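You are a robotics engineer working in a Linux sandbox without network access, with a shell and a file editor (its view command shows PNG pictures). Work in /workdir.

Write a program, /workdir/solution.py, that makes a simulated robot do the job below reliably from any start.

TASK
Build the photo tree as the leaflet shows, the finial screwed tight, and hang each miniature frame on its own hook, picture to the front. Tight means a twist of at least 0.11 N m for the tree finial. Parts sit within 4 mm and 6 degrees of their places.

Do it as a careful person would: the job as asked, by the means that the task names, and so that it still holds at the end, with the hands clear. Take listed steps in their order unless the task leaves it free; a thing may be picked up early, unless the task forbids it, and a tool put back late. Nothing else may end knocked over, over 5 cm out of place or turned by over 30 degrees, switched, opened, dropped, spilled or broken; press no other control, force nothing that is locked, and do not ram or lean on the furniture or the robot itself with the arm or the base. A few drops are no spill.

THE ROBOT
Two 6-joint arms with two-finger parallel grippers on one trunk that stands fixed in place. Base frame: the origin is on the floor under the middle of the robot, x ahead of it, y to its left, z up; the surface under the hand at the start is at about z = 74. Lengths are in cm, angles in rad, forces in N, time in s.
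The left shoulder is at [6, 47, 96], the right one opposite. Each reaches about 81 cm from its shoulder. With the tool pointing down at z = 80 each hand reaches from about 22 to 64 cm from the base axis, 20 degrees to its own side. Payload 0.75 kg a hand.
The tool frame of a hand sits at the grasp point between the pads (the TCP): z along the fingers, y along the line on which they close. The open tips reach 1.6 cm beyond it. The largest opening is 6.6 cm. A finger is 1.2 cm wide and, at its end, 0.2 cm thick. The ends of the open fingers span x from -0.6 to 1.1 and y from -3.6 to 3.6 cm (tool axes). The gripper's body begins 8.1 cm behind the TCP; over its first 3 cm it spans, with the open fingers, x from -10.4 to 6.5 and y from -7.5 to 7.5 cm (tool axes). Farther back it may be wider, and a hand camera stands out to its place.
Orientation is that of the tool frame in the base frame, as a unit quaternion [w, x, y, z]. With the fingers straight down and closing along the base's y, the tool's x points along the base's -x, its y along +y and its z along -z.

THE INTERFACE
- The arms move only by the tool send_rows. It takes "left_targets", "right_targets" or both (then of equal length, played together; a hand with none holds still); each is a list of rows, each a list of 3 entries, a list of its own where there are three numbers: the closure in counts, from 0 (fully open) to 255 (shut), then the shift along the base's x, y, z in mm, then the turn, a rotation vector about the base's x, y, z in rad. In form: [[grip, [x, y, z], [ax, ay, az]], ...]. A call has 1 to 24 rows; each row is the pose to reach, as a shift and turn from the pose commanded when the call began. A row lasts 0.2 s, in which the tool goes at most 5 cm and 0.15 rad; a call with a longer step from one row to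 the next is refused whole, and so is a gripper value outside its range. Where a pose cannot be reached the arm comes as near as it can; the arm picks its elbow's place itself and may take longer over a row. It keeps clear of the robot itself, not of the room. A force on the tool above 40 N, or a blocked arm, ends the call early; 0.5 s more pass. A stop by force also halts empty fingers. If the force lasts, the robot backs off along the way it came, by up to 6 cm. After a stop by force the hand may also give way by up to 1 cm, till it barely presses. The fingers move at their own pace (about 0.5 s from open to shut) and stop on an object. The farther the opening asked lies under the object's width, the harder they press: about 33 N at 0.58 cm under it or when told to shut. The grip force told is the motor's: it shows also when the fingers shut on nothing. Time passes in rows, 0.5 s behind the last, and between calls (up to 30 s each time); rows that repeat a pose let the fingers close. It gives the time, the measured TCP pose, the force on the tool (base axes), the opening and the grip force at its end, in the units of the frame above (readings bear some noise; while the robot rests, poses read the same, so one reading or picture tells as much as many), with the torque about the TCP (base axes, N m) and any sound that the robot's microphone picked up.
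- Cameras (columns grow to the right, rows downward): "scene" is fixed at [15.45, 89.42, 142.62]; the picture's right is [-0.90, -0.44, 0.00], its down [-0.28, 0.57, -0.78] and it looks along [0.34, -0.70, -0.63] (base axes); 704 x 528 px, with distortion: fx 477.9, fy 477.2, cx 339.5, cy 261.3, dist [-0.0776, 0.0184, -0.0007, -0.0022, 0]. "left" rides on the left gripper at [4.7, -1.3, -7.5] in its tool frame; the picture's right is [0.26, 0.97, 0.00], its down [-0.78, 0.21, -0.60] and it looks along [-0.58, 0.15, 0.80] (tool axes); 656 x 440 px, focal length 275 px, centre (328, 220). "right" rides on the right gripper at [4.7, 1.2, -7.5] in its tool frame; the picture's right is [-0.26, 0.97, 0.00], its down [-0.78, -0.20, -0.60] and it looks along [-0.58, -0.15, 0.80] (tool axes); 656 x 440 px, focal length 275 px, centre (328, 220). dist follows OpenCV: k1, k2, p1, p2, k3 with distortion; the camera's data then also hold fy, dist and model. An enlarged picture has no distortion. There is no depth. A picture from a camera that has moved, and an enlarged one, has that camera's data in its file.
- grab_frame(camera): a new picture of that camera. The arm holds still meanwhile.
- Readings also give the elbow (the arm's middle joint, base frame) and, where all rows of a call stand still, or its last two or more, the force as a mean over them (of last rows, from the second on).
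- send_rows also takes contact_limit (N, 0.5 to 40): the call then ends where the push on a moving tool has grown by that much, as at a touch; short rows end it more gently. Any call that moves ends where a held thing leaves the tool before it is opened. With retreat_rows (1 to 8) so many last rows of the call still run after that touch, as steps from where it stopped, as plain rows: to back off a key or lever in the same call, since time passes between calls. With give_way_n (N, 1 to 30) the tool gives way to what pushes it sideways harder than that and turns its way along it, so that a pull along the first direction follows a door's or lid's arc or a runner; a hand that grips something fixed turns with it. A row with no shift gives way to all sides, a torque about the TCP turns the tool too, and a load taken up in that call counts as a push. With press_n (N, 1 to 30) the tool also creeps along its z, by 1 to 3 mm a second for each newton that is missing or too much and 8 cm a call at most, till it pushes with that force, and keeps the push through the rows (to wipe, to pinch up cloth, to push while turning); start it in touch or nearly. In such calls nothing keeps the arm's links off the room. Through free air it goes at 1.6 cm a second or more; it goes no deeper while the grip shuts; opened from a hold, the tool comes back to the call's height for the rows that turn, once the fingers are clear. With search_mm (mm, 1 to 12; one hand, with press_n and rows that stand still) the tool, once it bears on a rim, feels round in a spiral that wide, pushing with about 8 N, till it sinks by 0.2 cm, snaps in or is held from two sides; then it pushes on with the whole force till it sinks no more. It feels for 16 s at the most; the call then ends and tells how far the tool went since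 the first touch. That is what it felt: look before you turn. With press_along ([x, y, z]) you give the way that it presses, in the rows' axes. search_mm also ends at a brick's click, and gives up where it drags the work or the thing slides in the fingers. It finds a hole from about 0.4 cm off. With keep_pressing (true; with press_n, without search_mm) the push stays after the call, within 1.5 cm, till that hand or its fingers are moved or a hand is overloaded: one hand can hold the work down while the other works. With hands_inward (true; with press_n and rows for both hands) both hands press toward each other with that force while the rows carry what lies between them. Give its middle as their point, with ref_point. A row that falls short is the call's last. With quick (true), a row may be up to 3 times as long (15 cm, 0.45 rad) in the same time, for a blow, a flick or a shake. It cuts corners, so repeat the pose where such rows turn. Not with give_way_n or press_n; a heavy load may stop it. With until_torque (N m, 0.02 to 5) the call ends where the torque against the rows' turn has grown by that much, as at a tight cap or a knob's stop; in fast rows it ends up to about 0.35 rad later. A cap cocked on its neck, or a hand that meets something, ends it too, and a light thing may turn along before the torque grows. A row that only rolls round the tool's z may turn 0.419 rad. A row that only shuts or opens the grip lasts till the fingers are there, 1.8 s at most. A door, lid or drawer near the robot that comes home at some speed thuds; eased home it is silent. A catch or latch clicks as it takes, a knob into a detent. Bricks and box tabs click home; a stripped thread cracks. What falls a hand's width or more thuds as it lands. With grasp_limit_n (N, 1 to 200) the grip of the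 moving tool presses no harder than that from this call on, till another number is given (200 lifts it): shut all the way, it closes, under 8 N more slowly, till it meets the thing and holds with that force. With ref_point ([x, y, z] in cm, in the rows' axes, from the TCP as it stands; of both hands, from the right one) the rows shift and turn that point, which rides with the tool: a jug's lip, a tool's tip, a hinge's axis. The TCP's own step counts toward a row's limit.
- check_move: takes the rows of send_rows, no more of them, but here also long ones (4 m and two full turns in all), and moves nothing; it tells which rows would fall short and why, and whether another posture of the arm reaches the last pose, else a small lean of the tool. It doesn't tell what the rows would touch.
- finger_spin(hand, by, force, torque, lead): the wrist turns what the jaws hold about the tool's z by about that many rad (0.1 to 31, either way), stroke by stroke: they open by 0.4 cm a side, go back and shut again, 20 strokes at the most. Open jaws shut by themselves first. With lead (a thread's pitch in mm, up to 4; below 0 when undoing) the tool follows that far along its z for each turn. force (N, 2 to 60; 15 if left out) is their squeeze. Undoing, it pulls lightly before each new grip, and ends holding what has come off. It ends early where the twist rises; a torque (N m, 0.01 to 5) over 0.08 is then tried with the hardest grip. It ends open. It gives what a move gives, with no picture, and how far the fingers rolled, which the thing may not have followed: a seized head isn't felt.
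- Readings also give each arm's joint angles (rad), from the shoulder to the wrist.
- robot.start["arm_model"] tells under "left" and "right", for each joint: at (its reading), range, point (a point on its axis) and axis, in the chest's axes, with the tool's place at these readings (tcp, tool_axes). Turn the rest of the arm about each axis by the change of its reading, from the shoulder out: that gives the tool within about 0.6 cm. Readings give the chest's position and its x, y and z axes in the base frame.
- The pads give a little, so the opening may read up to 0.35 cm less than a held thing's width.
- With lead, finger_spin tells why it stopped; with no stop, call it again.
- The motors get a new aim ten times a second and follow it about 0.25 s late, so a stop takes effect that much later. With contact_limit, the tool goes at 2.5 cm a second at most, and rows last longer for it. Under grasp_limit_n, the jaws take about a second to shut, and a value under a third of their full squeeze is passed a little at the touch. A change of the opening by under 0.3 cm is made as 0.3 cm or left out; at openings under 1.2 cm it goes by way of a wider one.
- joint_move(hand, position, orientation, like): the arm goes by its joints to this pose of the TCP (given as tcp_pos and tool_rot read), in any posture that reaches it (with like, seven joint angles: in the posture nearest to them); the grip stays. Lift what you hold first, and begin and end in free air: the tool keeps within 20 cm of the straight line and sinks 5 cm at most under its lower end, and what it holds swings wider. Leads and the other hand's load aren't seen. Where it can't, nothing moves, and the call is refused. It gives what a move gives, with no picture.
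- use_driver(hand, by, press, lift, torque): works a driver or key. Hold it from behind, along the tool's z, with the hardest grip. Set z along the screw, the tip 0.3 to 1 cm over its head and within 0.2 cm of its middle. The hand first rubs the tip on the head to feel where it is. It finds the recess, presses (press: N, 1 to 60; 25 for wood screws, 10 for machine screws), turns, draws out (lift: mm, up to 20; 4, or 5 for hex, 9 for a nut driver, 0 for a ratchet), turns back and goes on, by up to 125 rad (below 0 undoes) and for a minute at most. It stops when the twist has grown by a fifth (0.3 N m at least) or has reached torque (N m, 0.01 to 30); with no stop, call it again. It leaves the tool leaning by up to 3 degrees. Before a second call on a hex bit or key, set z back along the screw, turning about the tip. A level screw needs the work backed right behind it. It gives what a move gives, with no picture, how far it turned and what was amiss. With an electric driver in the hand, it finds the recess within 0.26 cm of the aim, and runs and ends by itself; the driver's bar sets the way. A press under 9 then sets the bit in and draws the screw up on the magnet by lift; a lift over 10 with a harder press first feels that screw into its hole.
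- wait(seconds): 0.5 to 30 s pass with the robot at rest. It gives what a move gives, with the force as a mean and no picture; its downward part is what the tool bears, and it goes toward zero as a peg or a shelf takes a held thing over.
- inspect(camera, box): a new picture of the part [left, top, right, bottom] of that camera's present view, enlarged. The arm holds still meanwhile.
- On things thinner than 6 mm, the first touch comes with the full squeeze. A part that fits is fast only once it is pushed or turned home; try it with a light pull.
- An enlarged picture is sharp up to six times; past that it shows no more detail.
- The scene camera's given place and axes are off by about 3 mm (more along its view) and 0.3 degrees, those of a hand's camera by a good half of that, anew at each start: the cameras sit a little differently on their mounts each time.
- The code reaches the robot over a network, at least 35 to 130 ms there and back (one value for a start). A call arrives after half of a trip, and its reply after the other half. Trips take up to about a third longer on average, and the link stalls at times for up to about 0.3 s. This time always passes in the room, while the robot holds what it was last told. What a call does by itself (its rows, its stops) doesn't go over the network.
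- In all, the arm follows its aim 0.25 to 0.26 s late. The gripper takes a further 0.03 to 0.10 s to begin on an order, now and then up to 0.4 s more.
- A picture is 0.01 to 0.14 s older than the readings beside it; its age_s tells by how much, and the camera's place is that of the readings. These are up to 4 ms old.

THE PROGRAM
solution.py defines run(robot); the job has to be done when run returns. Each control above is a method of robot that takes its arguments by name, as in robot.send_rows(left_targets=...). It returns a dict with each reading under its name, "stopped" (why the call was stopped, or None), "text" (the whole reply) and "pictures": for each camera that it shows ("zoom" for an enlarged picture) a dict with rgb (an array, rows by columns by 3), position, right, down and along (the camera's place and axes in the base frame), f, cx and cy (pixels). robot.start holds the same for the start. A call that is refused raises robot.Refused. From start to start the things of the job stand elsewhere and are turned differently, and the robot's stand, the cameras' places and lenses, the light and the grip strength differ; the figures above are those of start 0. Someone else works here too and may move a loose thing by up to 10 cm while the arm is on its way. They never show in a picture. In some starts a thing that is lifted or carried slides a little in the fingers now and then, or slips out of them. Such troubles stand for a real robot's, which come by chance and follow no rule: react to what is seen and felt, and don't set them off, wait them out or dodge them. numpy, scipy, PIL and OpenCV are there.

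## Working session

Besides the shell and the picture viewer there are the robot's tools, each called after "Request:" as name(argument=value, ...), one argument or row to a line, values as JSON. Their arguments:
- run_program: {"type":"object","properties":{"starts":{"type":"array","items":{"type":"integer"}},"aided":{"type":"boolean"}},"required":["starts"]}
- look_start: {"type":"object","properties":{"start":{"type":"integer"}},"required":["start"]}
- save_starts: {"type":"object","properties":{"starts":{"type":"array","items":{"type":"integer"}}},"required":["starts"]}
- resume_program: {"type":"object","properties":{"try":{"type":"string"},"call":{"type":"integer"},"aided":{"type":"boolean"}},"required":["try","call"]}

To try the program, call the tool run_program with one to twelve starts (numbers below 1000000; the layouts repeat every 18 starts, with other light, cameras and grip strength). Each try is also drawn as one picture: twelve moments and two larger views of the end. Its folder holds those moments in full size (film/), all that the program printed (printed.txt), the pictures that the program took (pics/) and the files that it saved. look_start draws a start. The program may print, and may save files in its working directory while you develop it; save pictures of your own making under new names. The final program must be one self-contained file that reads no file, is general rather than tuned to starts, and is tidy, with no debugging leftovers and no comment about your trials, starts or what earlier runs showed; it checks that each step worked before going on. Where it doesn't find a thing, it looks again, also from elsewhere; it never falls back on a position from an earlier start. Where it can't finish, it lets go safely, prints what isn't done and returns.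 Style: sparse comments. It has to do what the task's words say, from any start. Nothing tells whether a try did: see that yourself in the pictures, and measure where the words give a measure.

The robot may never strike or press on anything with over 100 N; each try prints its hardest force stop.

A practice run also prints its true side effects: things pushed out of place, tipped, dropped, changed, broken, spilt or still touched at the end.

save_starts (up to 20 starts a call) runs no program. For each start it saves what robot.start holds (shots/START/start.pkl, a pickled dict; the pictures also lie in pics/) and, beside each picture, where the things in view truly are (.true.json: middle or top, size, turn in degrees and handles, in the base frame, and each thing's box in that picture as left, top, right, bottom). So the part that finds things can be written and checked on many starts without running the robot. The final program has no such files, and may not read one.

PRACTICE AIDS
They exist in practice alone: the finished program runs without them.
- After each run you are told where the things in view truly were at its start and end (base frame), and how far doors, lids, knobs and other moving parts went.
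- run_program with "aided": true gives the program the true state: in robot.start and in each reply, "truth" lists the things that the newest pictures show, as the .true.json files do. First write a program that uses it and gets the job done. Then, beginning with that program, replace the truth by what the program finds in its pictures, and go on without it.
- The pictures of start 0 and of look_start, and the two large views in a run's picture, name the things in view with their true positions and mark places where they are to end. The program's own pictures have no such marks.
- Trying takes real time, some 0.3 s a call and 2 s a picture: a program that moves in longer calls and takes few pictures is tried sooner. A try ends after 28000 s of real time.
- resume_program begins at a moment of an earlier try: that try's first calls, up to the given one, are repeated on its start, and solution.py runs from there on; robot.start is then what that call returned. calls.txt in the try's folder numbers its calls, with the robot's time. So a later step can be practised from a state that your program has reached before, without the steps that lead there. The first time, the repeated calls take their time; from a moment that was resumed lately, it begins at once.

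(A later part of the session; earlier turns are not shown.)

```bash
cd /workdir; cat src/e_vision.py src/f_arm.py
```

```text
# ---------------------------------------------------------------- fitting models to pictures

OPPONENT = np.array([[1 / 3, 1 / 3, 1 / 3], [0.8, -0.8, 0], [0.4, 0.4, -0.8]], np.float32)


class Lens:
    """How a camera sees, with the models of what stands in its way."""

    def __init__(self, shot, eye, blockers=()):
        self.eye, self.T, self.f, self.blockers = eye, eye.T, shot["f"], list(blockers)
        self.middle = np.array([shot["cx"], shot["cy"]]) - 0.5
        self.size = np.array(shot["rgb"].shape[1::-1])

    def project(self, P):
        Q = (P - self.T[:3, 3]) @ self.T[:3, :3]
        z = np.maximum(Q[..., 2], 1e-3)
        return Q[..., :2] / z[..., None] * self.f + self.middle, z

    def rays(self, pixels):
        pixels = np.asarray(pixels, float)
        return np.concatenate([(pixels - self.middle) / self.f, np.ones_like(pixels[..., :1])], -1) @ self.T[:3, :3].T

    def shows(self, P, things=()):
        u, z = self.project(P)
        seen = (z > 2) & (u > 4).all(1) & (u < self.size - 5).all(1)
        for model, T, grow in self.blockers + [(t.model, t.T, 0.0) for t in things]:
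            if seen.any():
                seen[seen] = ~model.hides(apply(inv(T), self.T[:3, 3]), apply(inv(T), P[seen]), grow)
        return seen


class Picture(Lens):
    def __init__(self, shot, eye, blockers):
        super().__init__(shot, eye, blockers)
        self.rgb = shot["rgb"]
        smooth = cv2.GaussianBlur(self.rgb.astype(np.float32), (0, 0), 0.8) @ OPPONENT.T
        grain = np.median(norm(smooth[::3, 2::3] - smooth[::3, :-2:3])) / 2
        self.image = smooth / max(grain, 0.3)

    @lru_cache(maxsize=8)
    def edge_maps(self, shrink):
        """Edge strength by direction, eight of them, on a shrunk and softened picture."""
        image = cv2.resize(self.image, None, fx=1 / shrink, fy=1 / shrink, interpolation=cv2.INTER_AREA)
        gx, gy = (cv2.Sobel(image, cv2.CV_32F, *d) / 8 for d in ((1, 0), (0, 1)))
        maps = []
        for angle in np.arange(8) * np.pi / 8:
            c, s = np.cos(angle), np.sin(angle)
            g = np.maximum(norm(gx * c + gy * s) - 2 * norm(gy * c - gx * s), 0).astype(np.float32)
            g = cv2.dilate(g * g / (g * g + 16), np.ones((3, 3)))
            maps.append(np.pad(cv2.GaussianBlur(g, (0, 0), 1.2), 1))
        return np.array(maps)

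    def edge_score(self, pixels, normals, shrink):
        maps = self.edge_maps(shrink)
        way = np.round(np.arctan2(normals[..., 1], normals[..., 0]) * 8 / np.pi).astype(int) % 8
        u = np.clip((pixels + 0.5) / shrink + 1, 0, np.array(maps.shape[:0:-1]) - 1).astype(int)
        return maps[way, u[..., 1], u[..., 0]]


class Sight:
    """Points along the edges of one thing that a picture should show."""

    def __init__(self, picture, thing, things, step=5):
        self.picture, self.thing, model, T = picture, thing, thing.model, thing.T
        eye = apply(inv(T), picture.T[:3, 3])
        front1, front2 = (((eye - model.a) * n).sum(1) > 0 for n in (model.n1, model.n2))
        k = np.flatnonzero((front1 != front2) | (front1 & front2 & model.crease))
        along = model.b[k] - model.a[k]
        middle = model.a[k] + along / 2 - eye
        length = np.minimum(norm(np.cross(along, unit(middle))) * picture.f / norm(middle), 4000) + 1e-6
        at = np.arange(step / 2, length.sum(), step)
        i = np.searchsorted(np.cumsum(length), at)
        P = model.b[k[i]] - along[i] * ((np.cumsum(length)[i] - at) / length[i])[:, None]
        seen = picture.shows(apply(T, P), things)
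        self.P, self.edge = P[seen], k[i][seen]
        self.rim = (front1 != front2)[self.edge]
        self.u, self.z = picture.project(apply(T, self.P))
        self.tangent = unit(picture.project(apply(T, self.P + 0.01 * unit(along[i][seen])))[0] - self.u)
        self.normal = self.tangent[:, ::-1] * (1, -1)
        self.match = np.zeros(len(self.P))

    def slopes(self, directions):
        """How far the points move along these picture directions, per twist of the thing about its origin."""
        picture, T = self.picture, self.thing.T
        W = apply(T, self.P)
        u, z = picture.project(W)
        g = np.c_[directions * picture.f, -((u - picture.middle) * directions).sum(1)] / z[:, None]
        g = g @ picture.T[:3, :3].T
        return np.c_[g, np.cross(W - T[:3, 3], g)]

    def chain(self):
        return adjoint(pose(-self.thing.T[:3, 3])) @ (self.thing.jacobian() - self.picture.eye.jacobian())

    def probe(self, reach):
        """Candidate edges on the normal through each point."""
        steps = np.arange(-reach - 2, reach + 3)
        profile = 0
        for slide in (-2, 0, 2):
            at = ((self.u + slide * self.tangent)[:, None] + steps[:, None] * self.normal[:, None]).astype(np.float32)
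            profile += cv2.remap(self.picture.image, at, None, cv2.INTER_LINEAR, borderMode=cv2.BORDER_REPLICATE) / 3
        g = norm(profile[:, 2:] - profile[:, :-2]) / 2
        before, here, after = g[:, :-2], g[:, 1:-1], g[:, 2:]
        self.strength = np.where((here >= before) & (here > after) & (here > 1.2), here ** 2 / (here ** 2 + 9), 0)
        self.offset = steps[2:-2] + np.clip((before - after) / np.minimum(2 * (before + after) - 4 * here, -1e-6), -.5, .5)

    def evidence(self, width):
        """Information on the thing's twist, capped by what the model's own errors allow."""
        u = self.picture.project(apply(self.thing.T, self.P))[0]
        miss = self.offset - ((u - self.u) * self.normal).sum(1)[:, None]
        weight = self.strength * np.exp(-0.5 * (miss / width) ** 2)
        best = np.arange(len(u)), weight.argmax(1)
        self.match, J = weight[best], self.slopes(self.normal)
        weighted = J.T * self.match / (2 * max(width, 1.0) ** 2)
        A, g = weighted @ J, weighted @ miss[best]
        centre = apply(self.thing.T, self.P.mean(0))
        ray = centre - self.picture.T[:3, 3]
        move = adjoint(pose(centre - self.thing.T[:3, 3]))
        floor = move @ block_diag(np.eye(3) * 0.01 ** 2 + np.outer(ray, ray) * 0.005 ** 2, np.eye(3) * 0.003 ** 2) @ move.T
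        cap = np.linalg.inv(np.eye(6) + A @ floor)
        return cap @ A, cap @ g


def sights_of(picture, targets, things, step=5):
    picture.T = picture.eye.T
    return [s for s in (Sight(picture, t, things, step) for t in targets) if len(s.P) >= 6]


def lock_on(picture, sights, root):
    """Coarse alignment: the draw from the present doubt that lays the most model edges on picture edges."""
    motion = np.concatenate([np.stack([s.slopes(np.tile(d, (len(s.P), 1))) for d in np.eye(2)], 1) @ (s.chain() @ root)
                             for s in sights])
    pick = RANDOM.permutation(len(motion))[:400]
    motion, u, normal = motion[pick], *(np.vstack([getattr(s, a) for s in sights])[pick] for a in ("u", "normal"))
    _, size, modes = np.linalg.svd(motion.reshape(2 * len(pick), -1) / np.sqrt(len(pick)), full_matrices=False)
    n = min(int((size > 1.5).sum()), 8)
    if not n:
        return np.zeros(len(root)), 3 * size[0] + 2
    flat = (motion @ modes[:n].T).reshape(-1, n).T
    shrink = int(np.clip(size[0] / 7, 1, 5))
    draws = RANDOM.normal(size=(4000, n)) * 1.2
    draws[0] = 0
    for jitter in (5, 3.5, 2.5, 1.5, 1, 0):
        score = picture.edge_score(u + (draws @ flat).reshape(len(draws), -1, 2), normal, shrink).mean(1)
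        best = draws[np.argsort(0.003 * (draws ** 2).sum(1) - score)[:30]]
        noise = RANDOM.normal(size=(800, n)) * np.minimum(jitter * shrink / size[:n], 0.8)
        draws = np.vstack([best, best[RANDOM.integers(30, size=800)] + noise])
    return best[0] @ modes[:n], 4.0 * shrink + 2


def fit(belief, picture, targets, things, least=0.3):
    """Update the belief from one picture. Returns how well each target's edges were found, from 0 to 1."""
    sights = sights_of(picture, targets, things)
    if not sights:
        return {}
    root = belief.root()
    y, reach = lock_on(picture, sights, root)
    belief.nudge(root @ y)
    for reach in (reach, max(reach / 2, 4), 4, 3):
        sights = sights_of(picture, targets, things)
        for s in sights:
            s.probe(int(reach) + 1)
        chains = [s.chain() @ root for s in sights]
        for width in np.maximum(reach * np.array([0.5, 0.35, 0.25]), 1.0):
            H, pull = np.eye(len(y)), -y
            for s, chain in zip(sights, chains):
                A, g = s.evidence(width)
                if s.match.mean() > least or reach > 3:
                    H += chain.T @ A @ chain
                    pull = pull + chain.T @ g
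            d = np.linalg.solve(H, pull)
            belief.nudge(root @ d)
            picture.T, y = picture.eye.T, y + d
    belief.cov = root @ np.linalg.solve(H, root.T)
    return {s.thing: s for s in sights}


# ---------------------------------------------------------------- the arms

UPPER, ELBOW_OFFSET, FORE, WRIST = 30.0, 5.955, 30.0, 19.97
LOW = np.array([-1.6, -1.7, 0.36, -2.95, -1.72, -2.95])
HIGH = np.array([2.2, 1.15, 2.95, 2.95, 2.12, 2.95])
LEVER = np.array([45.0, 50.0, 35.0, 12.0, 20.0, 8.0])
DOWN = np.diag([-1.0, 1, -1, 1])
COUNTS = ((0, 0.99, 1.9, 3.51, 4.99, OPEN), (255, 215, 180, 120, 60, 0))


def about_y(a):
    c, s = np.cos(a), np.sin(a)
    return np.array([[c, 0, s], [0, 1, 0], [-s, 0, c]])


def about_z(a):
    c, s = np.cos(a), np.sin(a)
    return np.array([[c, -s, 0], [s, c, 0], [0, 0, 1]])


def facing(yaw, pitch):
    """Fingers down, then leaned by `pitch` degrees toward the heading `yaw`."""
    return turn(Z, yaw) @ turn(Y, -pitch) @ DOWN


class Linkage:
    """The nominal kinematics of one arm."""

    def __init__(self, side):
        self.side, self.shoulder = side, np.array([6.0, 47.0 * side, 96.0])

    def chain(self, q):
        """The tool's pose, and a point and the direction of each joint's axis."""
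        R1 = about_z(-self.side * q[0])
        R3 = R1 @ about_y(q[1] + q[2])
        R4 = R3 @ about_z(-self.side * q[3])
        R6 = R4 @ about_y(q[4]) @ about_z(-self.side * q[5])
        elbow = self.shoulder + R1 @ about_y(q[1]) @ (ELBOW_OFFSET, 0, UPPER)
        wrist = elbow + FORE * R3[:, 2]
        points = np.array([self.shoulder, self.shoulder, elbow, wrist, wrist, wrist])
        axes = np.array([-self.side * Z, R1[:, 1], R1[:, 1], -self.side * R3[:, 2], R4[:, 1], -self.side * R6[:, 2]])
        return pose(wrist + WRIST * R6[:, 2], R6), points, axes

    def angles(self, T):
        """For each tool pose the two postures with the elbow up, the wrist bent either way; NaN out of reach."""
        x, y, h = np.moveaxis(T[..., :3, 3] - WRIST * T[..., :3, 2] - self.shoulder, -1, 0)
        r, upper = np.hypot(x, y), np.hypot(UPPER, ELBOW_OFFSET)
        cos = (r * r + h * h - upper ** 2 - FORE ** 2) / (2 * upper * FORE)
        bend = np.arccos(np.where(abs(cos) < 1, cos, np.nan))
        heading, lead = np.arctan2(y, x), np.arctan2(ELBOW_OFFSET, UPPER)
        lift = np.arctan2(r, h) - np.arctan2(FORE * np.sin(bend), upper + FORE * cos)
        c, s, cp, sp = np.cos(heading), np.sin(heading), np.cos(lift + bend), np.sin(lift + bend)
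        forearm = np.stack([np.stack(v, -1) for v in ((c * cp, s * cp, -sp), (-s, c, 0 * c), (c * sp, s * sp, cp))], -2)
        M = forearm @ T[..., :3, :3]
        roll, spin = np.arctan2(M[..., 1, 2], M[..., 0, 2]), np.arctan2(M[..., 2, 1], -M[..., 2, 0])
        q = np.stack([-self.side * heading, lift - lead, bend + lead, -self.side * roll,
                      np.arccos(np.clip(M[..., 2, 2], -1, 1)), -self.side * spin], -1)
        return np.stack([q, q * (1, 1, 1, 1, -1, 1) - np.copysign((0, 0, 0, np.pi, 0, np.pi), q)], -2)

    def strain(self, T):
        """A cost for working in these postures. It grows toward the joints' limits and toward a straight wrist."""
        q = self.angles(T)
        room = np.minimum(q - LOW, HIGH - q)
        room[..., 4] = np.minimum(room[..., 4], abs(q[..., 4]) - 0.14)
        cost = (np.maximum(1 - room / (0.3, 0.3, 0.5, 0.3, 0.3, 0.3), 0) ** 2).sum(-1) * 2
        return np.where((room > 0).all(-1), cost + 0.1 * abs(q[..., 3]) + 0.1 * abs(q[..., 5]), np.inf)

    def load(self, q):
        """Gravity's torque on each joint, in N m."""
        T, points, axes = self.chain(q)
        centres = np.array([(points[1] + points[2]) / 2, (points[2] + points[3]) / 2, points[3] + 8 * T[:3, 2]])
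        weights = np.array([[8, 8, 9], [8, 8, 9], [0, 8, 9], [0, 0, 9], [0, 0, 9], [0, 0, 0]]) / 100
        arm = weights @ centres - weights.sum(1)[:, None] * points
        return arm[:, 0] * axes[:, 1] - arm[:, 1] * axes[:, 0]

    def balls(self, q):
        """Centres and radii of spheres round the links, the last three round the hand."""
        T, points, _ = self.chain(q)
        t = np.linspace(0, 1, 7)[:, None]
        centres = np.vstack([points[1] + t * (points[2] - points[1]), points[2] + t[1:] * (points[3] - points[2]),
                             apply(T, [(0, 0, -16), (-1.5, 0, -10), (0, 0, -3)])])
        return centres, np.array([7, 5, 4, 4, 4, 5, 6, 6, 5, 4.5, 4.5, 5, 4.5, 5.5, 9.5, 6])


class Arm(Linkage):
    """An arm whose joints stick, sag and read a little wrong. `T` is where its tool truly is."""

    WOBBLE = np.array([2.0, 2.5, 2.5, 4.0, 4.0, 4.0]) / 1000
    NOISE = np.array([0.5, 0.5, 0.6, 0.8, 0.8, 0.8]) / 1000

    def __init__(self, robot, belief, name):
        super().__init__(1 if name == "left" else -1)
        self.robot, self.belief, self.name = robot, belief, name
        # Joint offsets, joint flex under gravity, the shoulder's place, and what changes from move to move.
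        sigma = np.r_[np.full(6, 0.03), 0, 0.002, 0.004, 0.01, 0.01, 0, np.full(3, 0.25), self.WOBBLE]
        self.error, self.at = np.zeros(len(sigma)), belief.add(self, sigma)
        self.slack, self.count, self.held = np.zeros(6), 0, None
        self.read(robot.start)
        self.mount = inv(self.T) @ camera_pose(robot.start["pictures"][name])
        self.camera = Thing(belief, name, None, self, self.mount, spread(0.15, 0.15, 0.25, 0.25))
        self.fingers = Thing(belief, "fingers", None, self, np.eye(4), spread(0.02, 0.02, 0.1, 0.1))

    def read(self, reply):
        self.q = np.delete(reply[self.name + "_joint angles"], 2)
        self.opening, self.reply = reply[self.name + "_grip_width"], reply
        turned = Rotation.from_quat(np.roll(reply[self.name + "_tool_rot"], -1)).as_matrix()
        self.refine(pose(reply[self.name + "_tcp_pos"], turned), 0.5)

    def refine(self, tool, turn_weight):
        """Joint angles are rounded; the tool's pose tells them more finely."""
        T, points, axes = self.chain(self.q)
        weight = np.r_[np.full(3, 0.1), np.full(3, turn_weight)]
        J = np.vstack([np.cross(axes, T[:3, 3] - points).T, axes.T]) * weight[:, None]
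        self.q = self.q + np.linalg.solve(J.T @ J + np.eye(6), J.T @ (gap(tool, T) * weight))
        self.frames = None

    def true_angles(self, q):
        return q + self.error[:6] + self.error[6:12] * self.load(q) + self.error[15:]

    def true_chain(self, q):
        T, points, axes = self.chain(self.true_angles(q))
        return pose(self.error[12:15]) @ T, points + self.error[12:15], axes

    @property
    def T(self):
        self.frames = self.frames or self.true_chain(self.q)
        return self.frames[0]

    @property
    def bend(self):
        return int(self.true_angles(self.q)[4] < 0)

    def outline(self, eye, q=None):
        """The models that may hide things from this camera, each with its pose and a margin."""
        T, points, _ = self.true_chain(self.q if q is None else q)
        shapes = [(finger_model(round(self.opening, 1)), T, 0.15)]
        if eye is not self.camera:
            shapes.append((palm_model(self.side), T, 0.0))
            shapes += [(LINK, pointing(a, b - a), 0.0) for a, b in ((points[1], points[2]), (points[2], points[3]))]
        return shapes

    def jacobian(self):
        _, points, axes = self.frames or self.true_chain(self.q)
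        screws = np.vstack([np.cross(points, axes).T, axes.T])
        J = np.zeros((6, len(self.belief.cov)))
        J[:, self.at] = np.hstack([screws, screws * self.load(self.q), np.eye(6, 3), screws])
        return J

    def nudge(self, d):
        self.error, self.frames = self.error + d, None

    def posture(self, T, bend=None):
        """The joint readings at which the tool truly has this pose, the wrist bent as now unless told."""
        angles = self.angles(pose(-self.error[12:15]) @ T)[self.bend if bend is None else bend]
        if not ((angles > LOW - 0.1) & (angles < HIGH + 0.1)).all():
            raise Trouble(f"the {self.name} arm cannot reach there")
        q = angles
        for _ in range(2):
            q = q + angles - self.true_angles(q)
        return q

    def play(self, q):
        """Per joint: how far it hangs below its aim, and half the width of the band in which it sticks."""
        load = self.load(q)
        return (np.array([0, 2.9, 0, 0, 0, 0]) * load / 1000,
                (np.array([2.2, 8, 5.5, 1.7, 2.2, 2]) + np.array([0, 1.45, 0, 0, 0, 0]) * abs(load)) / 1000)

    def aim(self):
        return self.q - self.play(self.q)[0] + self.slack

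    def moved(self, reply, aim=None):
        before = self.q
        self.read(reply)
        self.shaken(norm((self.q - before) * LEVER))
        self.slack = np.zeros(6) if aim is None or reply["stopped"] else aim + self.play(self.q)[0] - self.q
        if reply["stopped"]:
            raise Stopped(reply["stopped"])
        if "out of reach" in reply["text"] or abs(self.slack).max() > 0.4:
            note("ASTRAY", self.slack, self.q, reply["text"][-300:])  #D
            self.slack = np.zeros(6)
            raise Stopped(f"the {self.name} arm fell short")

    def send(self, aims, **how):
        """One call through these joint aims."""
        origin = self.chain(self.aim())[0]
        steps = [gap(self.chain(a)[0], origin) for a in aims]
        rows = [[int(self.count), (10 * d[:3]).tolist(), d[3:].tolist()] for d in steps]
        self.moved(self.robot.send_rows(**{self.name + "_targets": rows}, **how), aims[-1])

    def swing(self, q):
        """A move by the joints, for where rows cannot go: through a straight wrist."""
        aim = q - self.play(q)[0]
        T = self.chain(aim)[0]
        turned = np.roll(Rotation.from_matrix(T[:3, :3]).as_quat(), 1)
        self.moved(self.robot.joint_move(hand=self.name, position=T[:3, 3].tolist(), orientation=turned.tolist(),
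                                         like=np.insert(aim, 2, 0).tolist()), aim)

    def drive(self, path, pace=3.0, touching=False, **how):
        """Follow these postures, leading each joint by its play."""
        aims, q, slack, way, leg = [], self.q, self.slack, np.zeros(6), np.zeros(6)
        for goal in path:
            sag, band = self.play(goal)
            step = np.where(abs(goal - q) * LEVER > 0.012, goal - q, 0)
            now = np.sign(step)
            leg = np.where(now * way < 0, 0, leg) + abs(step)
            way = np.where(now != 0, now, way)
            slack = np.where(now != 0, now * np.maximum(0.85 * band, now * slack), slack)
            if not aims:
                aims.append(q - self.play(q)[0] + slack)
            q = q + step
            aims.append(q - sag + slack)
        aims += [aims[-1]] * 3
        while aims:
            rows, last = [], self.aim()
            while aims and len(rows) < 24:
                n, over = 1, np.inf
                while over > 1:
                    step = (aims[0] - last) / n
                    d = gap(self.chain(last + step)[0], self.chain(last)[0])
                    over = max(norm(d[:3]) / pace, norm(d[3:]) / min(0.05 * pace, 0.12), abs(step).max() / 0.15)
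                    n = int(n * over) + 1 if over > 1 else n
                last = last + step
                rows.append(last)
                aims = aims[n == 1:]
            self.send(rows, **how)
        if not touching:
            pulled = (way != 0) & (way * (q - self.q) < leg - 0.0007)
            self.slack = np.where(pulled, way * self.play(self.q)[1], self.slack)

    def line(self, T, pace=1.5, **how):
        """Move the tool straight to this pose."""
        start, d = self.T, gap(T, self.T)
        n = int(max(norm(d[:3]) / pace, norm(d[3:]) / 0.1)) + 1
        path = np.array([self.posture(nudged(start, d * i / n)) for i in range(1, n + 1)])
        if abs(np.diff(np.vstack([self.q, path]), axis=0)).max() > 0.7:
            raise Trouble(f"the {self.name} wrist would have to flip")
        self.drive(path, max(pace, 1.0) * 1.3, **how)

    def settle(self, T, within=0.1, point=PINCH, tries=6, give=(1, 1, 1), **how):
        """Bring the tool to this pose. `point` is the place on it that matters; `give` widens `within` per axis."""
        weight = 1 / np.r_[within * np.array(give), np.full(3, 0.008 + 0.05 * within)]
        for _ in range(tries):
            miss = gap(T @ pose(point), self.T @ pose(point)) * weight
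            if norm(miss) < 1:
                return True
            # Turning the shoulder or the elbow back is coarse, so the other joints make up small errors.
            _, points, axes = self.frames
            J = np.vstack([np.cross(axes, apply(self.T, point) - points).T, axes.T]) * weight[:, None]
            way = np.sign(self.slack) * (0, 1, 1, 0, 0, 0)
            fine = lsq_linear(J, miss, (np.where(way > 0, 0, -1), np.where(way < 0, 0, 1)), "bvls")
            if norm(fine.fun) < 0.7 and norm(fine.x * LEVER) < 0.8:
                self.drive([self.q + fine.x], **how)
            else:
                self.line(T, **how)
        return False

    def roll(self, angle, step=0.4, **how):
        """Turn the last joint alone; a positive angle screws in."""
        n = int(abs(angle) / step) + 1
        aims = [self.aim() + np.eye(6)[5] * -self.side * angle * min(i / n, 1) for i in range(1, n + 3)]
        for i in range(0, len(aims), 24):
            self.send(aims[i:i + 24], **how)

    def slack_off(self):
        """Stop pushing: no joint is left aiming beyond its play."""
        band = self.play(self.q)[1]
        self.send([self.aim() - self.slack + np.clip(self.slack, -0.5 * band, 0.5 * band)])

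    def jaws(self, opening, **how):
        self.count = round(np.interp(opening, *COUNTS))
        self.send([self.aim()] * 2, **how)

    def shaken(self, travel):
        keep = np.exp(-travel / 15)
        wobble = slice(self.at.stop - 6, self.at.stop)
        self.error[15:] *= keep
        self.belief.fade(wobble, keep, np.hypot(self.WOBBLE * np.sqrt(1 - keep ** 2), self.NOISE * min(travel * 5, 1)))
        self.frames = None


def camera_pose(shot):
    return pose(shot["position"], Rotation.from_matrix(np.array([shot["right"], shot["down"], shot["along"]]).T).as_matrix())
```

```bash
cd /workdir; cat src/g_site.py src/h_plan.py src/i_find.py
```

```text
# ---------------------------------------------------------------- the workplace

RESTS = np.array([(heading, -1.3, 2.75, 0, 1.1, 0) for heading in (0.7, 1.4, 0, -0.7)])
WORK_AREA = np.vstack([grid(range(28, 70, 4), range(-50, 56, 4), [77]), grid((36, 40), range(-10, 25, 4), range(76, 104, 3))])


class Room:
    """What one arm has to keep clear of, as things stand now."""

    def __init__(self, site, arm, without=()):
        self.arm, self.table = arm, inv(site.table.T)
        things = [t for t in site.things if t not in without and t is not arm.held]
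        self.clouds = [apply(t.T, t.model.cloud) for t in things]
        self.centres = np.array([apply(t.T, t.model.centre) for t in things]).reshape(-1, 3)
        self.radii = np.array([t.model.radius for t in things])
        self.coarse = np.vstack([c[::7] for c in self.clouds] + [np.zeros(3)])
        self.slabs = [(TABLE_TOP, self.table), (LEAFLET, self.table), (PLATFORM, np.eye(4))]
        other = site.other(arm)
        self.other = other.balls(other.true_angles(other.q))

    def to_things(self, model, T, limit):
        near = np.flatnonzero(norm(self.centres - apply(T, model.centre)) < self.radii + model.radius + limit)
        return model.clearance(apply(inv(T), np.vstack([self.clouds[i] for i in near])), limit) if len(near) else limit

    def clearance(self, model, T, limit):
        to_slabs = min(slab.clearance(apply(back @ T, model.cloud), limit) for slab, back in self.slabs)
        return min(self.to_things(model, T, limit), to_slabs)

    def body(self, angles, limit):
        """Clearance of the palm and the links in this posture."""
        centres, radii = self.arm.balls(angles)
        to_other = (cdist(centres, self.other[0]) - radii[:, None] - self.other[1]).min() - 2
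        centres, radii = centres[5:-3], radii[5:-3]
        to_things = (cdist(centres, self.coarse).min(1) - radii).min()
        to_slabs = min((slab.depth(apply(back, centres)) - radii).min() for slab, back in self.slabs)
        palm = self.clearance(palm_model(self.arm.side), self.arm.chain(angles)[0], limit)
        return min(palm, to_other, to_things, to_slabs)

    def freedom(self, angles, opening, limit=2.0):
        """Clearance of the whole arm with what it holds."""
        T, held = self.arm.chain(angles)[0], self.arm.held
        least = min(self.body(angles, limit), self.clearance(finger_model(round(opening, 1)), T, limit))
        if held:
            inset = apply(self.table @ T @ held.local, held.model.centre)[1]
            least = min(least, self.clearance(held.model, T @ held.local, limit), max(inset / 2, 0.3))
        return least

    def route(self, start, goal, opening):
        """Postures that lead freely from one posture to another, found by growing a tree from each end."""
        ends = np.array([start, goal])
        tight = np.array([self.freedom(q, opening) for q in ends])

        def advance(a, b):
            n = int(norm((b - a) * LEVER) / 1.2) + 1
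            for i in range(1, n + 1):
                q = a + (b - a) * i / n
                needed = min(1.5, (tight - 0.2 - 0.15 * abs(tight) + 0.12 * norm((ends - q) * LEVER)).min())
                if self.freedom(q, opening) < needed:
                    return a + (b - a) * (i - 1) / n
            return b

        def grow(tree, target):
            branch = tree[norm((np.array([path[-1] for path in tree]) - target) * LEVER).argmin()]
            tree.append(branch + [advance(branch[-1], target)])
            return tree[-1]

        trees = [[[start]], [[goal]]]
        for k in range(1500):
            near = grow(trees[k % 2], self.detour(ends, min(3 + k / 10, 14)) if k else goal)
            far = grow(trees[1 - k % 2], near[-1])
            if far[-1] is near[-1]:
                path, out = (near + far[-2::-1])[::1 - 2 * (k % 2)], [start]
                while path:
                    i = next((i for i in range(len(path) - 1, 0, -1) if advance(out[-1], path[i]) is path[i]), 0)
                    out, path = out + [path[i]], path[i + 1:]
                return out[1:]
        raise Trouble(f"no free way for the {self.arm.name} arm")

    def detour(self, ends, scatter):
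        while True:
            q = ends[0] + (ends[1] - ends[0]) * np.clip(RANDOM.uniform(-0.7, 1.7), 0, 1)
            T = self.arm.chain(q)[0]
            away = Z * RANDOM.uniform(-0.3, 2) - T[:3, 2] * RANDOM.uniform(0, 1)
            T = nudged(T, scatter * (np.r_[away, 0, 0, 0] + RANDOM.normal(size=6) * spread(0.6, 0.3, 1.5, 3)))
            options = self.arm.angles(T)[np.isfinite(self.arm.strain(T))]
            if len(options):
                return options[norm(options - q).argmin()]


class Site:
    """The robot, its cameras and the things whose places are known."""

    def __init__(self, robot):
        self.robot, self.belief, self.things = robot, Belief(), []
        self.arms = self.left, self.right = [Arm(robot, self.belief, name) for name in ("left", "right")]
        shot = robot.start["pictures"]["scene"]
        self.scene = Thing(self.belief, "scene", None, None, camera_pose(shot), spread(0.35, 0.35, 0.3, 0.3))
        self.lenses = {name: Lens(robot.start["pictures"][name], eye)
                       for name, eye in (("scene", self.scene), ("left", self.left.camera), ("right", self.right.camera))}
        self.table = None
        self.choose_rests(WORK_AREA)

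    def other(self, arm):
        return self.right if arm is self.left else self.left

    def add(self, kind, name, model, parent, local, sigma):
        thing = Thing(self.belief, name, model, parent, local, sigma)
        thing.kind, thing.berth = kind, None
        self.things.append(thing)
        return thing

    def lens(self, eye):
        """The camera's plain view as it is now, without taking a picture."""
        lens = self.lenses[eye.name]
        lens.T, lens.blockers = eye.T, [shape for arm in self.arms for shape in arm.outline(eye)]
        return lens

    def shoot(self, eye, points=None, margin=0.6):
        """A picture: the whole view, or one enlarged round these points. None if they are out of view."""
        lens = self.lens(eye)
        middle, size = lens.size / 2, lens.size
        if points is not None:
            u, z = lens.project(points)
            if not ((z > 2) & (u > 0).all(1) & (u < size).all(1)).any():
                return None
            low, high = np.clip(u[z > 2].min(0), 0, size), np.clip(u[z > 2].max(0), 0, size)
            size = size * np.clip(((high - low + 2 * margin * lens.f / z[z > 2].mean()) / size).max(), 1 / 6, 1)
            middle = np.clip((low + high) / 2, size / 2, lens.size - size / 2)
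        if points is None and eye is not self.scene:
            shot = self.robot.grab_frame(camera=eye.name)["pictures"][eye.name]
        else:
            corners = np.r_[middle - size / 2, middle + size / 2].round().astype(int).tolist()
            shot = self.robot.inspect(camera=eye.name, box=corners)["pictures"]["zoom"]
        if eye.parent:
            eye.parent.refine(camera_pose(shot) @ inv(eye.parent.mount), 4)
        return Picture(shot, eye, lens.blockers)

    def look(self, eye, points=None, margin=0.6, without=()):
        """Take a picture and fit all known things to it. Returns the sights of those in view."""
        picture = self.shoot(eye, points, margin)
        things = [t for t in self.things if t not in without]
        return fit(self.belief, picture, things, things) if picture else {}

    def go(self, arm, goal, opening=None):
        """Move the arm by a free way to these joint readings."""
        path = Room(self, arm).route(arm.true_angles(arm.q), arm.true_angles(goal), max(opening or 0, arm.opening))
        path = [q - (arm.true_angles(q) - q) for q in path[:-1]] + [goal]
        if opening:
            arm.count = round(np.interp(opening, *COUNTS))
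        legs = []
        for a, b in zip([arm.q] + path, path):
            if a[4] * b[4] < 0:
                ends = np.sort(np.clip((np.array([-0.25, 0.25]) - a[4]) / (b[4] - a[4]), 0, 1))
                before, a = a + (b - a) * ends[:, None]
                arm.drive(legs + [before])
                arm.swing(a)
                legs = []
            legs += [b, b]
        slow = min(2.0 / (norm((goal - a) * LEVER) + 1e-6), 0.5)
        arm.drive(legs[:-2] + [goal + (a - goal) * slow * k for k in (1, 0.3, 0)])

    def travel(self, arm, T, later=(), opening=None):
        """Move the tool to this pose, in a posture that suits the later poses too."""
        cost = np.minimum(arm.strain(np.array([T, *later])), 20).max(0) + 0.15 * norm(arm.angles(T) - arm.q)
        self.go(arm, arm.posture(T, cost.argmin()), opening)

    def choose_rests(self, points):
        """Let each arm rest, folded, where it hides the fewest of these points from the scene camera."""
        lens = self.lens(self.scene)
        for arm in self.arms:
            scores = []
            for q in RESTS:
                lens.blockers = arm.outline(self.scene, q)
                scores.append(lens.shows(points).mean() - 0.01 * abs(q[0] - 0.7))
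            arm.rest = RESTS[np.argmax(scores)]

    def park(self, arm):
        if abs(arm.q - arm.rest).max() > 0.15:
            self.go(arm, arm.rest)


# ---------------------------------------------------------------- grasps and where parts may rest

BACK_OFF = 4.5


class Grasp:
    """A tool pose in a part's axes. A positive pitch puts the hand's camera on the lower side."""

    def __init__(self, point, closing, down, pitch, width, cost, spare=1.6, pinch=PINCH):
        self.T = pointing(point, down, closing) @ turn(Y, -pitch) @ pose(-pinch)
        self.width, self.cost, self.wide = width, cost, min(width + spare, OPEN)


class Berth:
    """A seat, in its owner's axes, with the shifts that lead a part from there into free air."""

    def __init__(self, kind, owner, seat, way, cost=0.0, depth=0.0):
        self.kind, self.owner, self.seat, self.shifts, self.cost, self.depth = kind, owner, seat, way, cost, depth
        self.back = 2.6 if kind == "thread" else BACK_OFF

    @property
    def T(self):
        return self.owner.T @ self.seat

    @property
    def way(self):
        return [self.owner.T @ pose(d) @ self.seat for d in self.shifts]


def peg(owner, seat, depth, cost=0.0):
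    return Berth("peg", owner, seat, [Z * (depth + 2.0)], cost, depth)


def stud(trunk, kind, cost=0.0):
    return Berth(kind, trunk, shift(z=TRUNK_TOP + HUB_TOP), [Z * 2.5], cost, 1.0)


def hook(branch, side, cost=0.0):
    x, z = KNOTS[branch.name][-1]
    return Berth("hook", branch, shift(side * x, -1.3, z - 7.415), [Z * 1.05, (0, -3.4, 1.05)], cost)


def around(axis, start, step=15):
    return [rot(axis * a * DEG) @ start for a in range(0, 360, step)]


def trunk_grasps(part):
    height = 7.15 if part.model is THREADED_TRUNK else 7.7
    out = [Grasp(Z * height, c, -Z, p, 0.9, abs(p - 25) / 25) for c in around(Z, X, 90) for p in range(-45, 61, 10)]
    if tilt_of(part.T) > 30:
        across = unit(np.cross(part.T[2, :3], Z))
        out += [Grasp(Z * 5.0, c, -Z, p, 2.05, 1.5) for c in (across, -across) for p in range(-90, 91, 8)]
    return out


def branch_grasps(part):
    out = [Grasp(Z * 0.78, c, -Z, p, 2.19, abs(p - 5) / 25) for c in (Y, -Y) for p in range(-40, 41, 10)]
    (x0, z0), (x1, z1), _ = KNOTS[part.name]
    for side, share in itertools.product((-1, 1), (0.3, 0.55)):
        along = unit(np.array([side * (x1 - x0), 0, z1 - z0]))
        point = np.array([side * x0, 0, z0]) + share * np.array([side * (x1 - x0), 0, z1 - z0])
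        out += [Grasp(point, way * c, np.cross(c, along), p, 0.69, 3 + share + abs(p) / 60, 1.3)
                for c in around(along, Y) for way in (-1, 1) for p in (-40, -20, 0, 20, 40)]
    return out


def finial_grasps(part):
    start = unit(np.cross(part.T[2, :3], Z)) if tilt_of(part.T) > 20 else X
    return [Grasp(Z * 2.0, c, -Z, p, 2.56, min(abs(p) / 15, 2), pinch=Z * 0.7)
            for c in around(Z, start, 30) for p in range(-180, 180, 6)]


def edge_grasps(height, width, cost):
    return [Grasp(Z * height, -way * X, -Z, way * p, width, cost + min(abs(p - 40) / 40, 2) + (way < 0) * 0.5)
            for way in (1, -1) for p in range(-180, 180, 6)]


def frame_grasps(part):
    return edge_grasps(4.6, 5.2, 0) + edge_grasps(3.6, 5.2, 0.5)


def plate_grasps(part):
    faces = [Grasp((x, 0, 2.15), c, -Z, p, 0.36, 1.5) for x in (-2, 0, 2) for c in (Y, -Y) for p in range(-45, 46, 15)]
    return edge_grasps(2.05, 6.0, 0) + faces


def grasps_of(part):
    kinds = {"trunk": trunk_grasps, "branch": branch_grasps, "finial": finial_grasps, "frame": frame_grasps, "plate": plate_grasps}
    return kinds[part.kind](part)


class Planner:
    """Finds the grasps and resting places by which a part gets from where it is to one of its goals."""

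    def __init__(self, site, part, holder=None):
        self.part, self.holder = part, holder
        self.rooms = {arm: Room(site, arm, [part]) for arm in site.arms}
        for arm, room in self.rooms.items():
            other = site.other(arm)
            room.other = other.balls(other.rest)
        self.options = [(arm, grasp) for arm in site.arms for grasp in grasps_of(part)]
        if holder:
            self.options.append((holder, holder.grasp))
            holder.grasp.T = inv(part.local)

    def rough(self, berth):
        """The cost of each grasp at this berth, from reach and the table alone."""
        cost = np.empty(len(self.options))
        for arm in self.rooms:
            mine = np.array([a is arm for a, _ in self.options])
            G = np.array([g.T for a, g in self.options if a is arm])
            tool = berth.T @ G
            strain = np.max([arm.strain(T) for T in (tool, tool @ shift(z=-berth.back), berth.way[-1] @ G)], 0).min(-1)
            lowest = (tool[:, 2, :3] @ palm_model(arm.side).points.T).min(1) + tool[:, 2, 3]
            cost[mine] = np.where((lowest > TABLE + 0.3) & (tool[:, 2, 2] < 0.1), strain, np.inf)
        if berth.kind == "thread":
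            cost[[g.T[2, 2] > -np.cos(4 * DEG) for _, g in self.options]] = np.inf
        return cost + berth.cost + np.array([g.cost for _, g in self.options]) / 2

    def squeeze(self, berth, arm, grasp):
        """The added cost for tight room at this berth, infinite where the hand does not fit."""
        room, tool = self.rooms[arm], berth.T @ grasp.T
        wide, shut = finger_model(round(grasp.wide, 1)), finger_model(round(grasp.width, 1))
        tips, body = 0.6, 1.5
        for model in (wide, palm_model(arm.side)):
            if model.clearance(apply(inv(grasp.T), self.part.model.cloud), 1) < 0.08:
                return np.inf
        poses = [(wide, tool @ shift(z=-back)) for back in (0, 1, 2, berth.back)]
        for a, b in zip([berth.T] + berth.way, berth.way):
            poses += [(shut, (a + (b - a) * t) @ grasp.T) for t in (0.5, 1)]
        tools = np.array([T for _, T in poses])
        if np.isinf(arm.strain(tools).max(0)).all():
            return np.inf
        for (model, T), angles in zip(poses, arm.angles(tools)):
            tips, body = min(tips, room.clearance(model, T, 0.6)), min(body, room.body(angles[0], 1.5))
            if tips < 0.08 or body < 0.25:
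                return np.inf
        return 3 * (0.6 - tips) + 2 * (1.5 - body)

    def plan(self, start, goals, stops=(), hops=1):
        """The first arm and grasp, the berth to bring the part to, and the whole cost. None if there is no way."""
        berths = ([start] if start else []) + list(goals) + list(stops)
        first, last = int(bool(start)), int(bool(start)) + len(goals)
        cost, checked = np.array([self.rough(b) for b in berths]), set()
        held = np.r_[np.full(len(self.options) - 1, np.inf), 0]
        for _ in range(1500):
            taken, left = [cost[0] if start else held], []
            for _ in range(hops):
                left.append(taken[-1] + cost)
                arrival = left[-1][last:].min(1, initial=np.inf)[:, None] + 4
                taken.append((arrival + cost[last:]).min(0, initial=np.inf))
            hop = int(np.argmin([total[first:last].min() for total in left]))
            b = first + left[hop][first:last].min(1).argmin()
            if not np.isfinite(left[hop][b].min()):
                return None
            edges, whole = [], left[hop][b].min()
            for k in range(hop, -1, -1):
                g, target = left[k][b].argmin(), b
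                b = last + (left[k - 1][last:].min(1) + cost[last:, g]).argmin() if k else 0
                edges += [(target, g)] + ([(b, g)] if k or start else [])
            fresh = [edge for edge in edges if edge not in checked]
            if not fresh:
                return *self.options[g], berths[target], whole
            for b, g in fresh:
                cost[b, g] += self.squeeze(berths[b], *self.options[g])
                checked.add((b, g))
        return None


# ---------------------------------------------------------------- finding things

class Finder(Site):
    def __init__(self, robot):
        super().__init__(robot)
        self.parts = {}

    def calibrate(self, arm, target):
        for yaw, pitch, opening in ((-20 * arm.side, -10, OPEN), (-70 * arm.side, 10, 2.0)):
            R = facing(yaw, pitch)
            self.travel(arm, pose(target - 17 * (R @ arm.camera.local)[:3, 2] + Z * 3, R), opening=opening)
            picture = self.shoot(arm.camera)
            fit(self.belief, picture, self.things, self.things)
            arm.fingers.model = finger_model(arm.opening)
            picture = self.shoot(arm.camera, apply(arm.T, grid([0.3], (-opening / 2 - 0.8, opening / 2 + 0.8), (1.6, -1.5))))
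            picture.blockers = []
            seen = fit(self.belief, picture, [arm.fingers], [arm.fingers])
            note("fingers", f"{seen[arm.fingers].match.mean():.2f}", np.round(arm.camera.local[:3, 3], 2), np.round(arm.error[:6] * 1000))  #D
            self.look(arm.camera)

    def survey(self):
        truth = TRUTH[LAYOUT(self.robot)]
        def at(t, z): return shift(*t["centre"][:2], z) @ turn(Z, t["yaw"])
        foot = at(truth["tree foot"], TABLE)
        self.table = Thing(self.belief, "table", TABLE_TOP, None, foot @ shift(y=-25, z=0), spread(1, 0.02, 0.02, 0.5))
        self.foot = self.add("foot", "foot", FOOT, None, foot, spread(0.3, 0.02, 0.05, 1))
        bb = at(truth["threaded trunk piece"], TABLE) @ shift(-9.5, 3.5)
        bb = self.add("board", "branch board", BRANCH_BOARD, None, bb, spread(0.3, 0.02, 0.05, 1))
        fb = self.add("board", "frame board", FRAME_BOARD, None, at(truth["miniature board"], TABLE), spread(0.3, 0.02, 0.05, 1))
        p = self.parts
        self.frame_board, self.branch_board = fb, bb
        p['foot'] = self.foot
        for n, xy in TRUNK_SPOTS.items():
            p[n] = self.add("trunk", n, THREADED_TRUNK if n[0] == "t" else PLAIN_TRUNK, bb, shift(*xy, BOARD_TOP), spread(0.1, 0.02, 0.2, 2))
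        for n, xy in zip(("purple", "red", "green", "blue", "yellow", "white"), HOLDERS):
            p[n] = self.add("frame", n, FRAMES[n], fb, shift(*xy, BOARD_TOP), spread(0.07, 0.02, 0.5, 1))
        p["plate"] = self.add("plate", "plate", PLATE, fb, shift(*PLATE_SPOT, BOARD_TOP), spread(0.07, 0.02, 0.5, 1))
        for n in KNOTS:
            t = truth[n + " branch"]
            T = pose(t["centre"]) @ turn(Z, t["yaw"]) @ turn(X, t["tilt"]) @ pose(-BRANCHES[n].centre)
            p[n] = self.add("branch", n, BRANCHES[n], None, T, spread(0.25, 0.1, 2, 2))
        t = truth["tree finial"]
        p["finial"] = self.add("finial", "finial", FINIAL, None, pose(t["centre"]) @ shift(z=-1.5), spread(0.2, 0.05, 0.3, 0.1))
        for arm in self.arms:
            self.park(arm)
        for t in (self.foot, bb, fb):
            self.look(self.scene, apply(t.T, t.model.points), 2)
        self.calibrate(self.left, bb.T[:3, 3])
        self.calibrate(self.right, fb.T[:3, 3])
```

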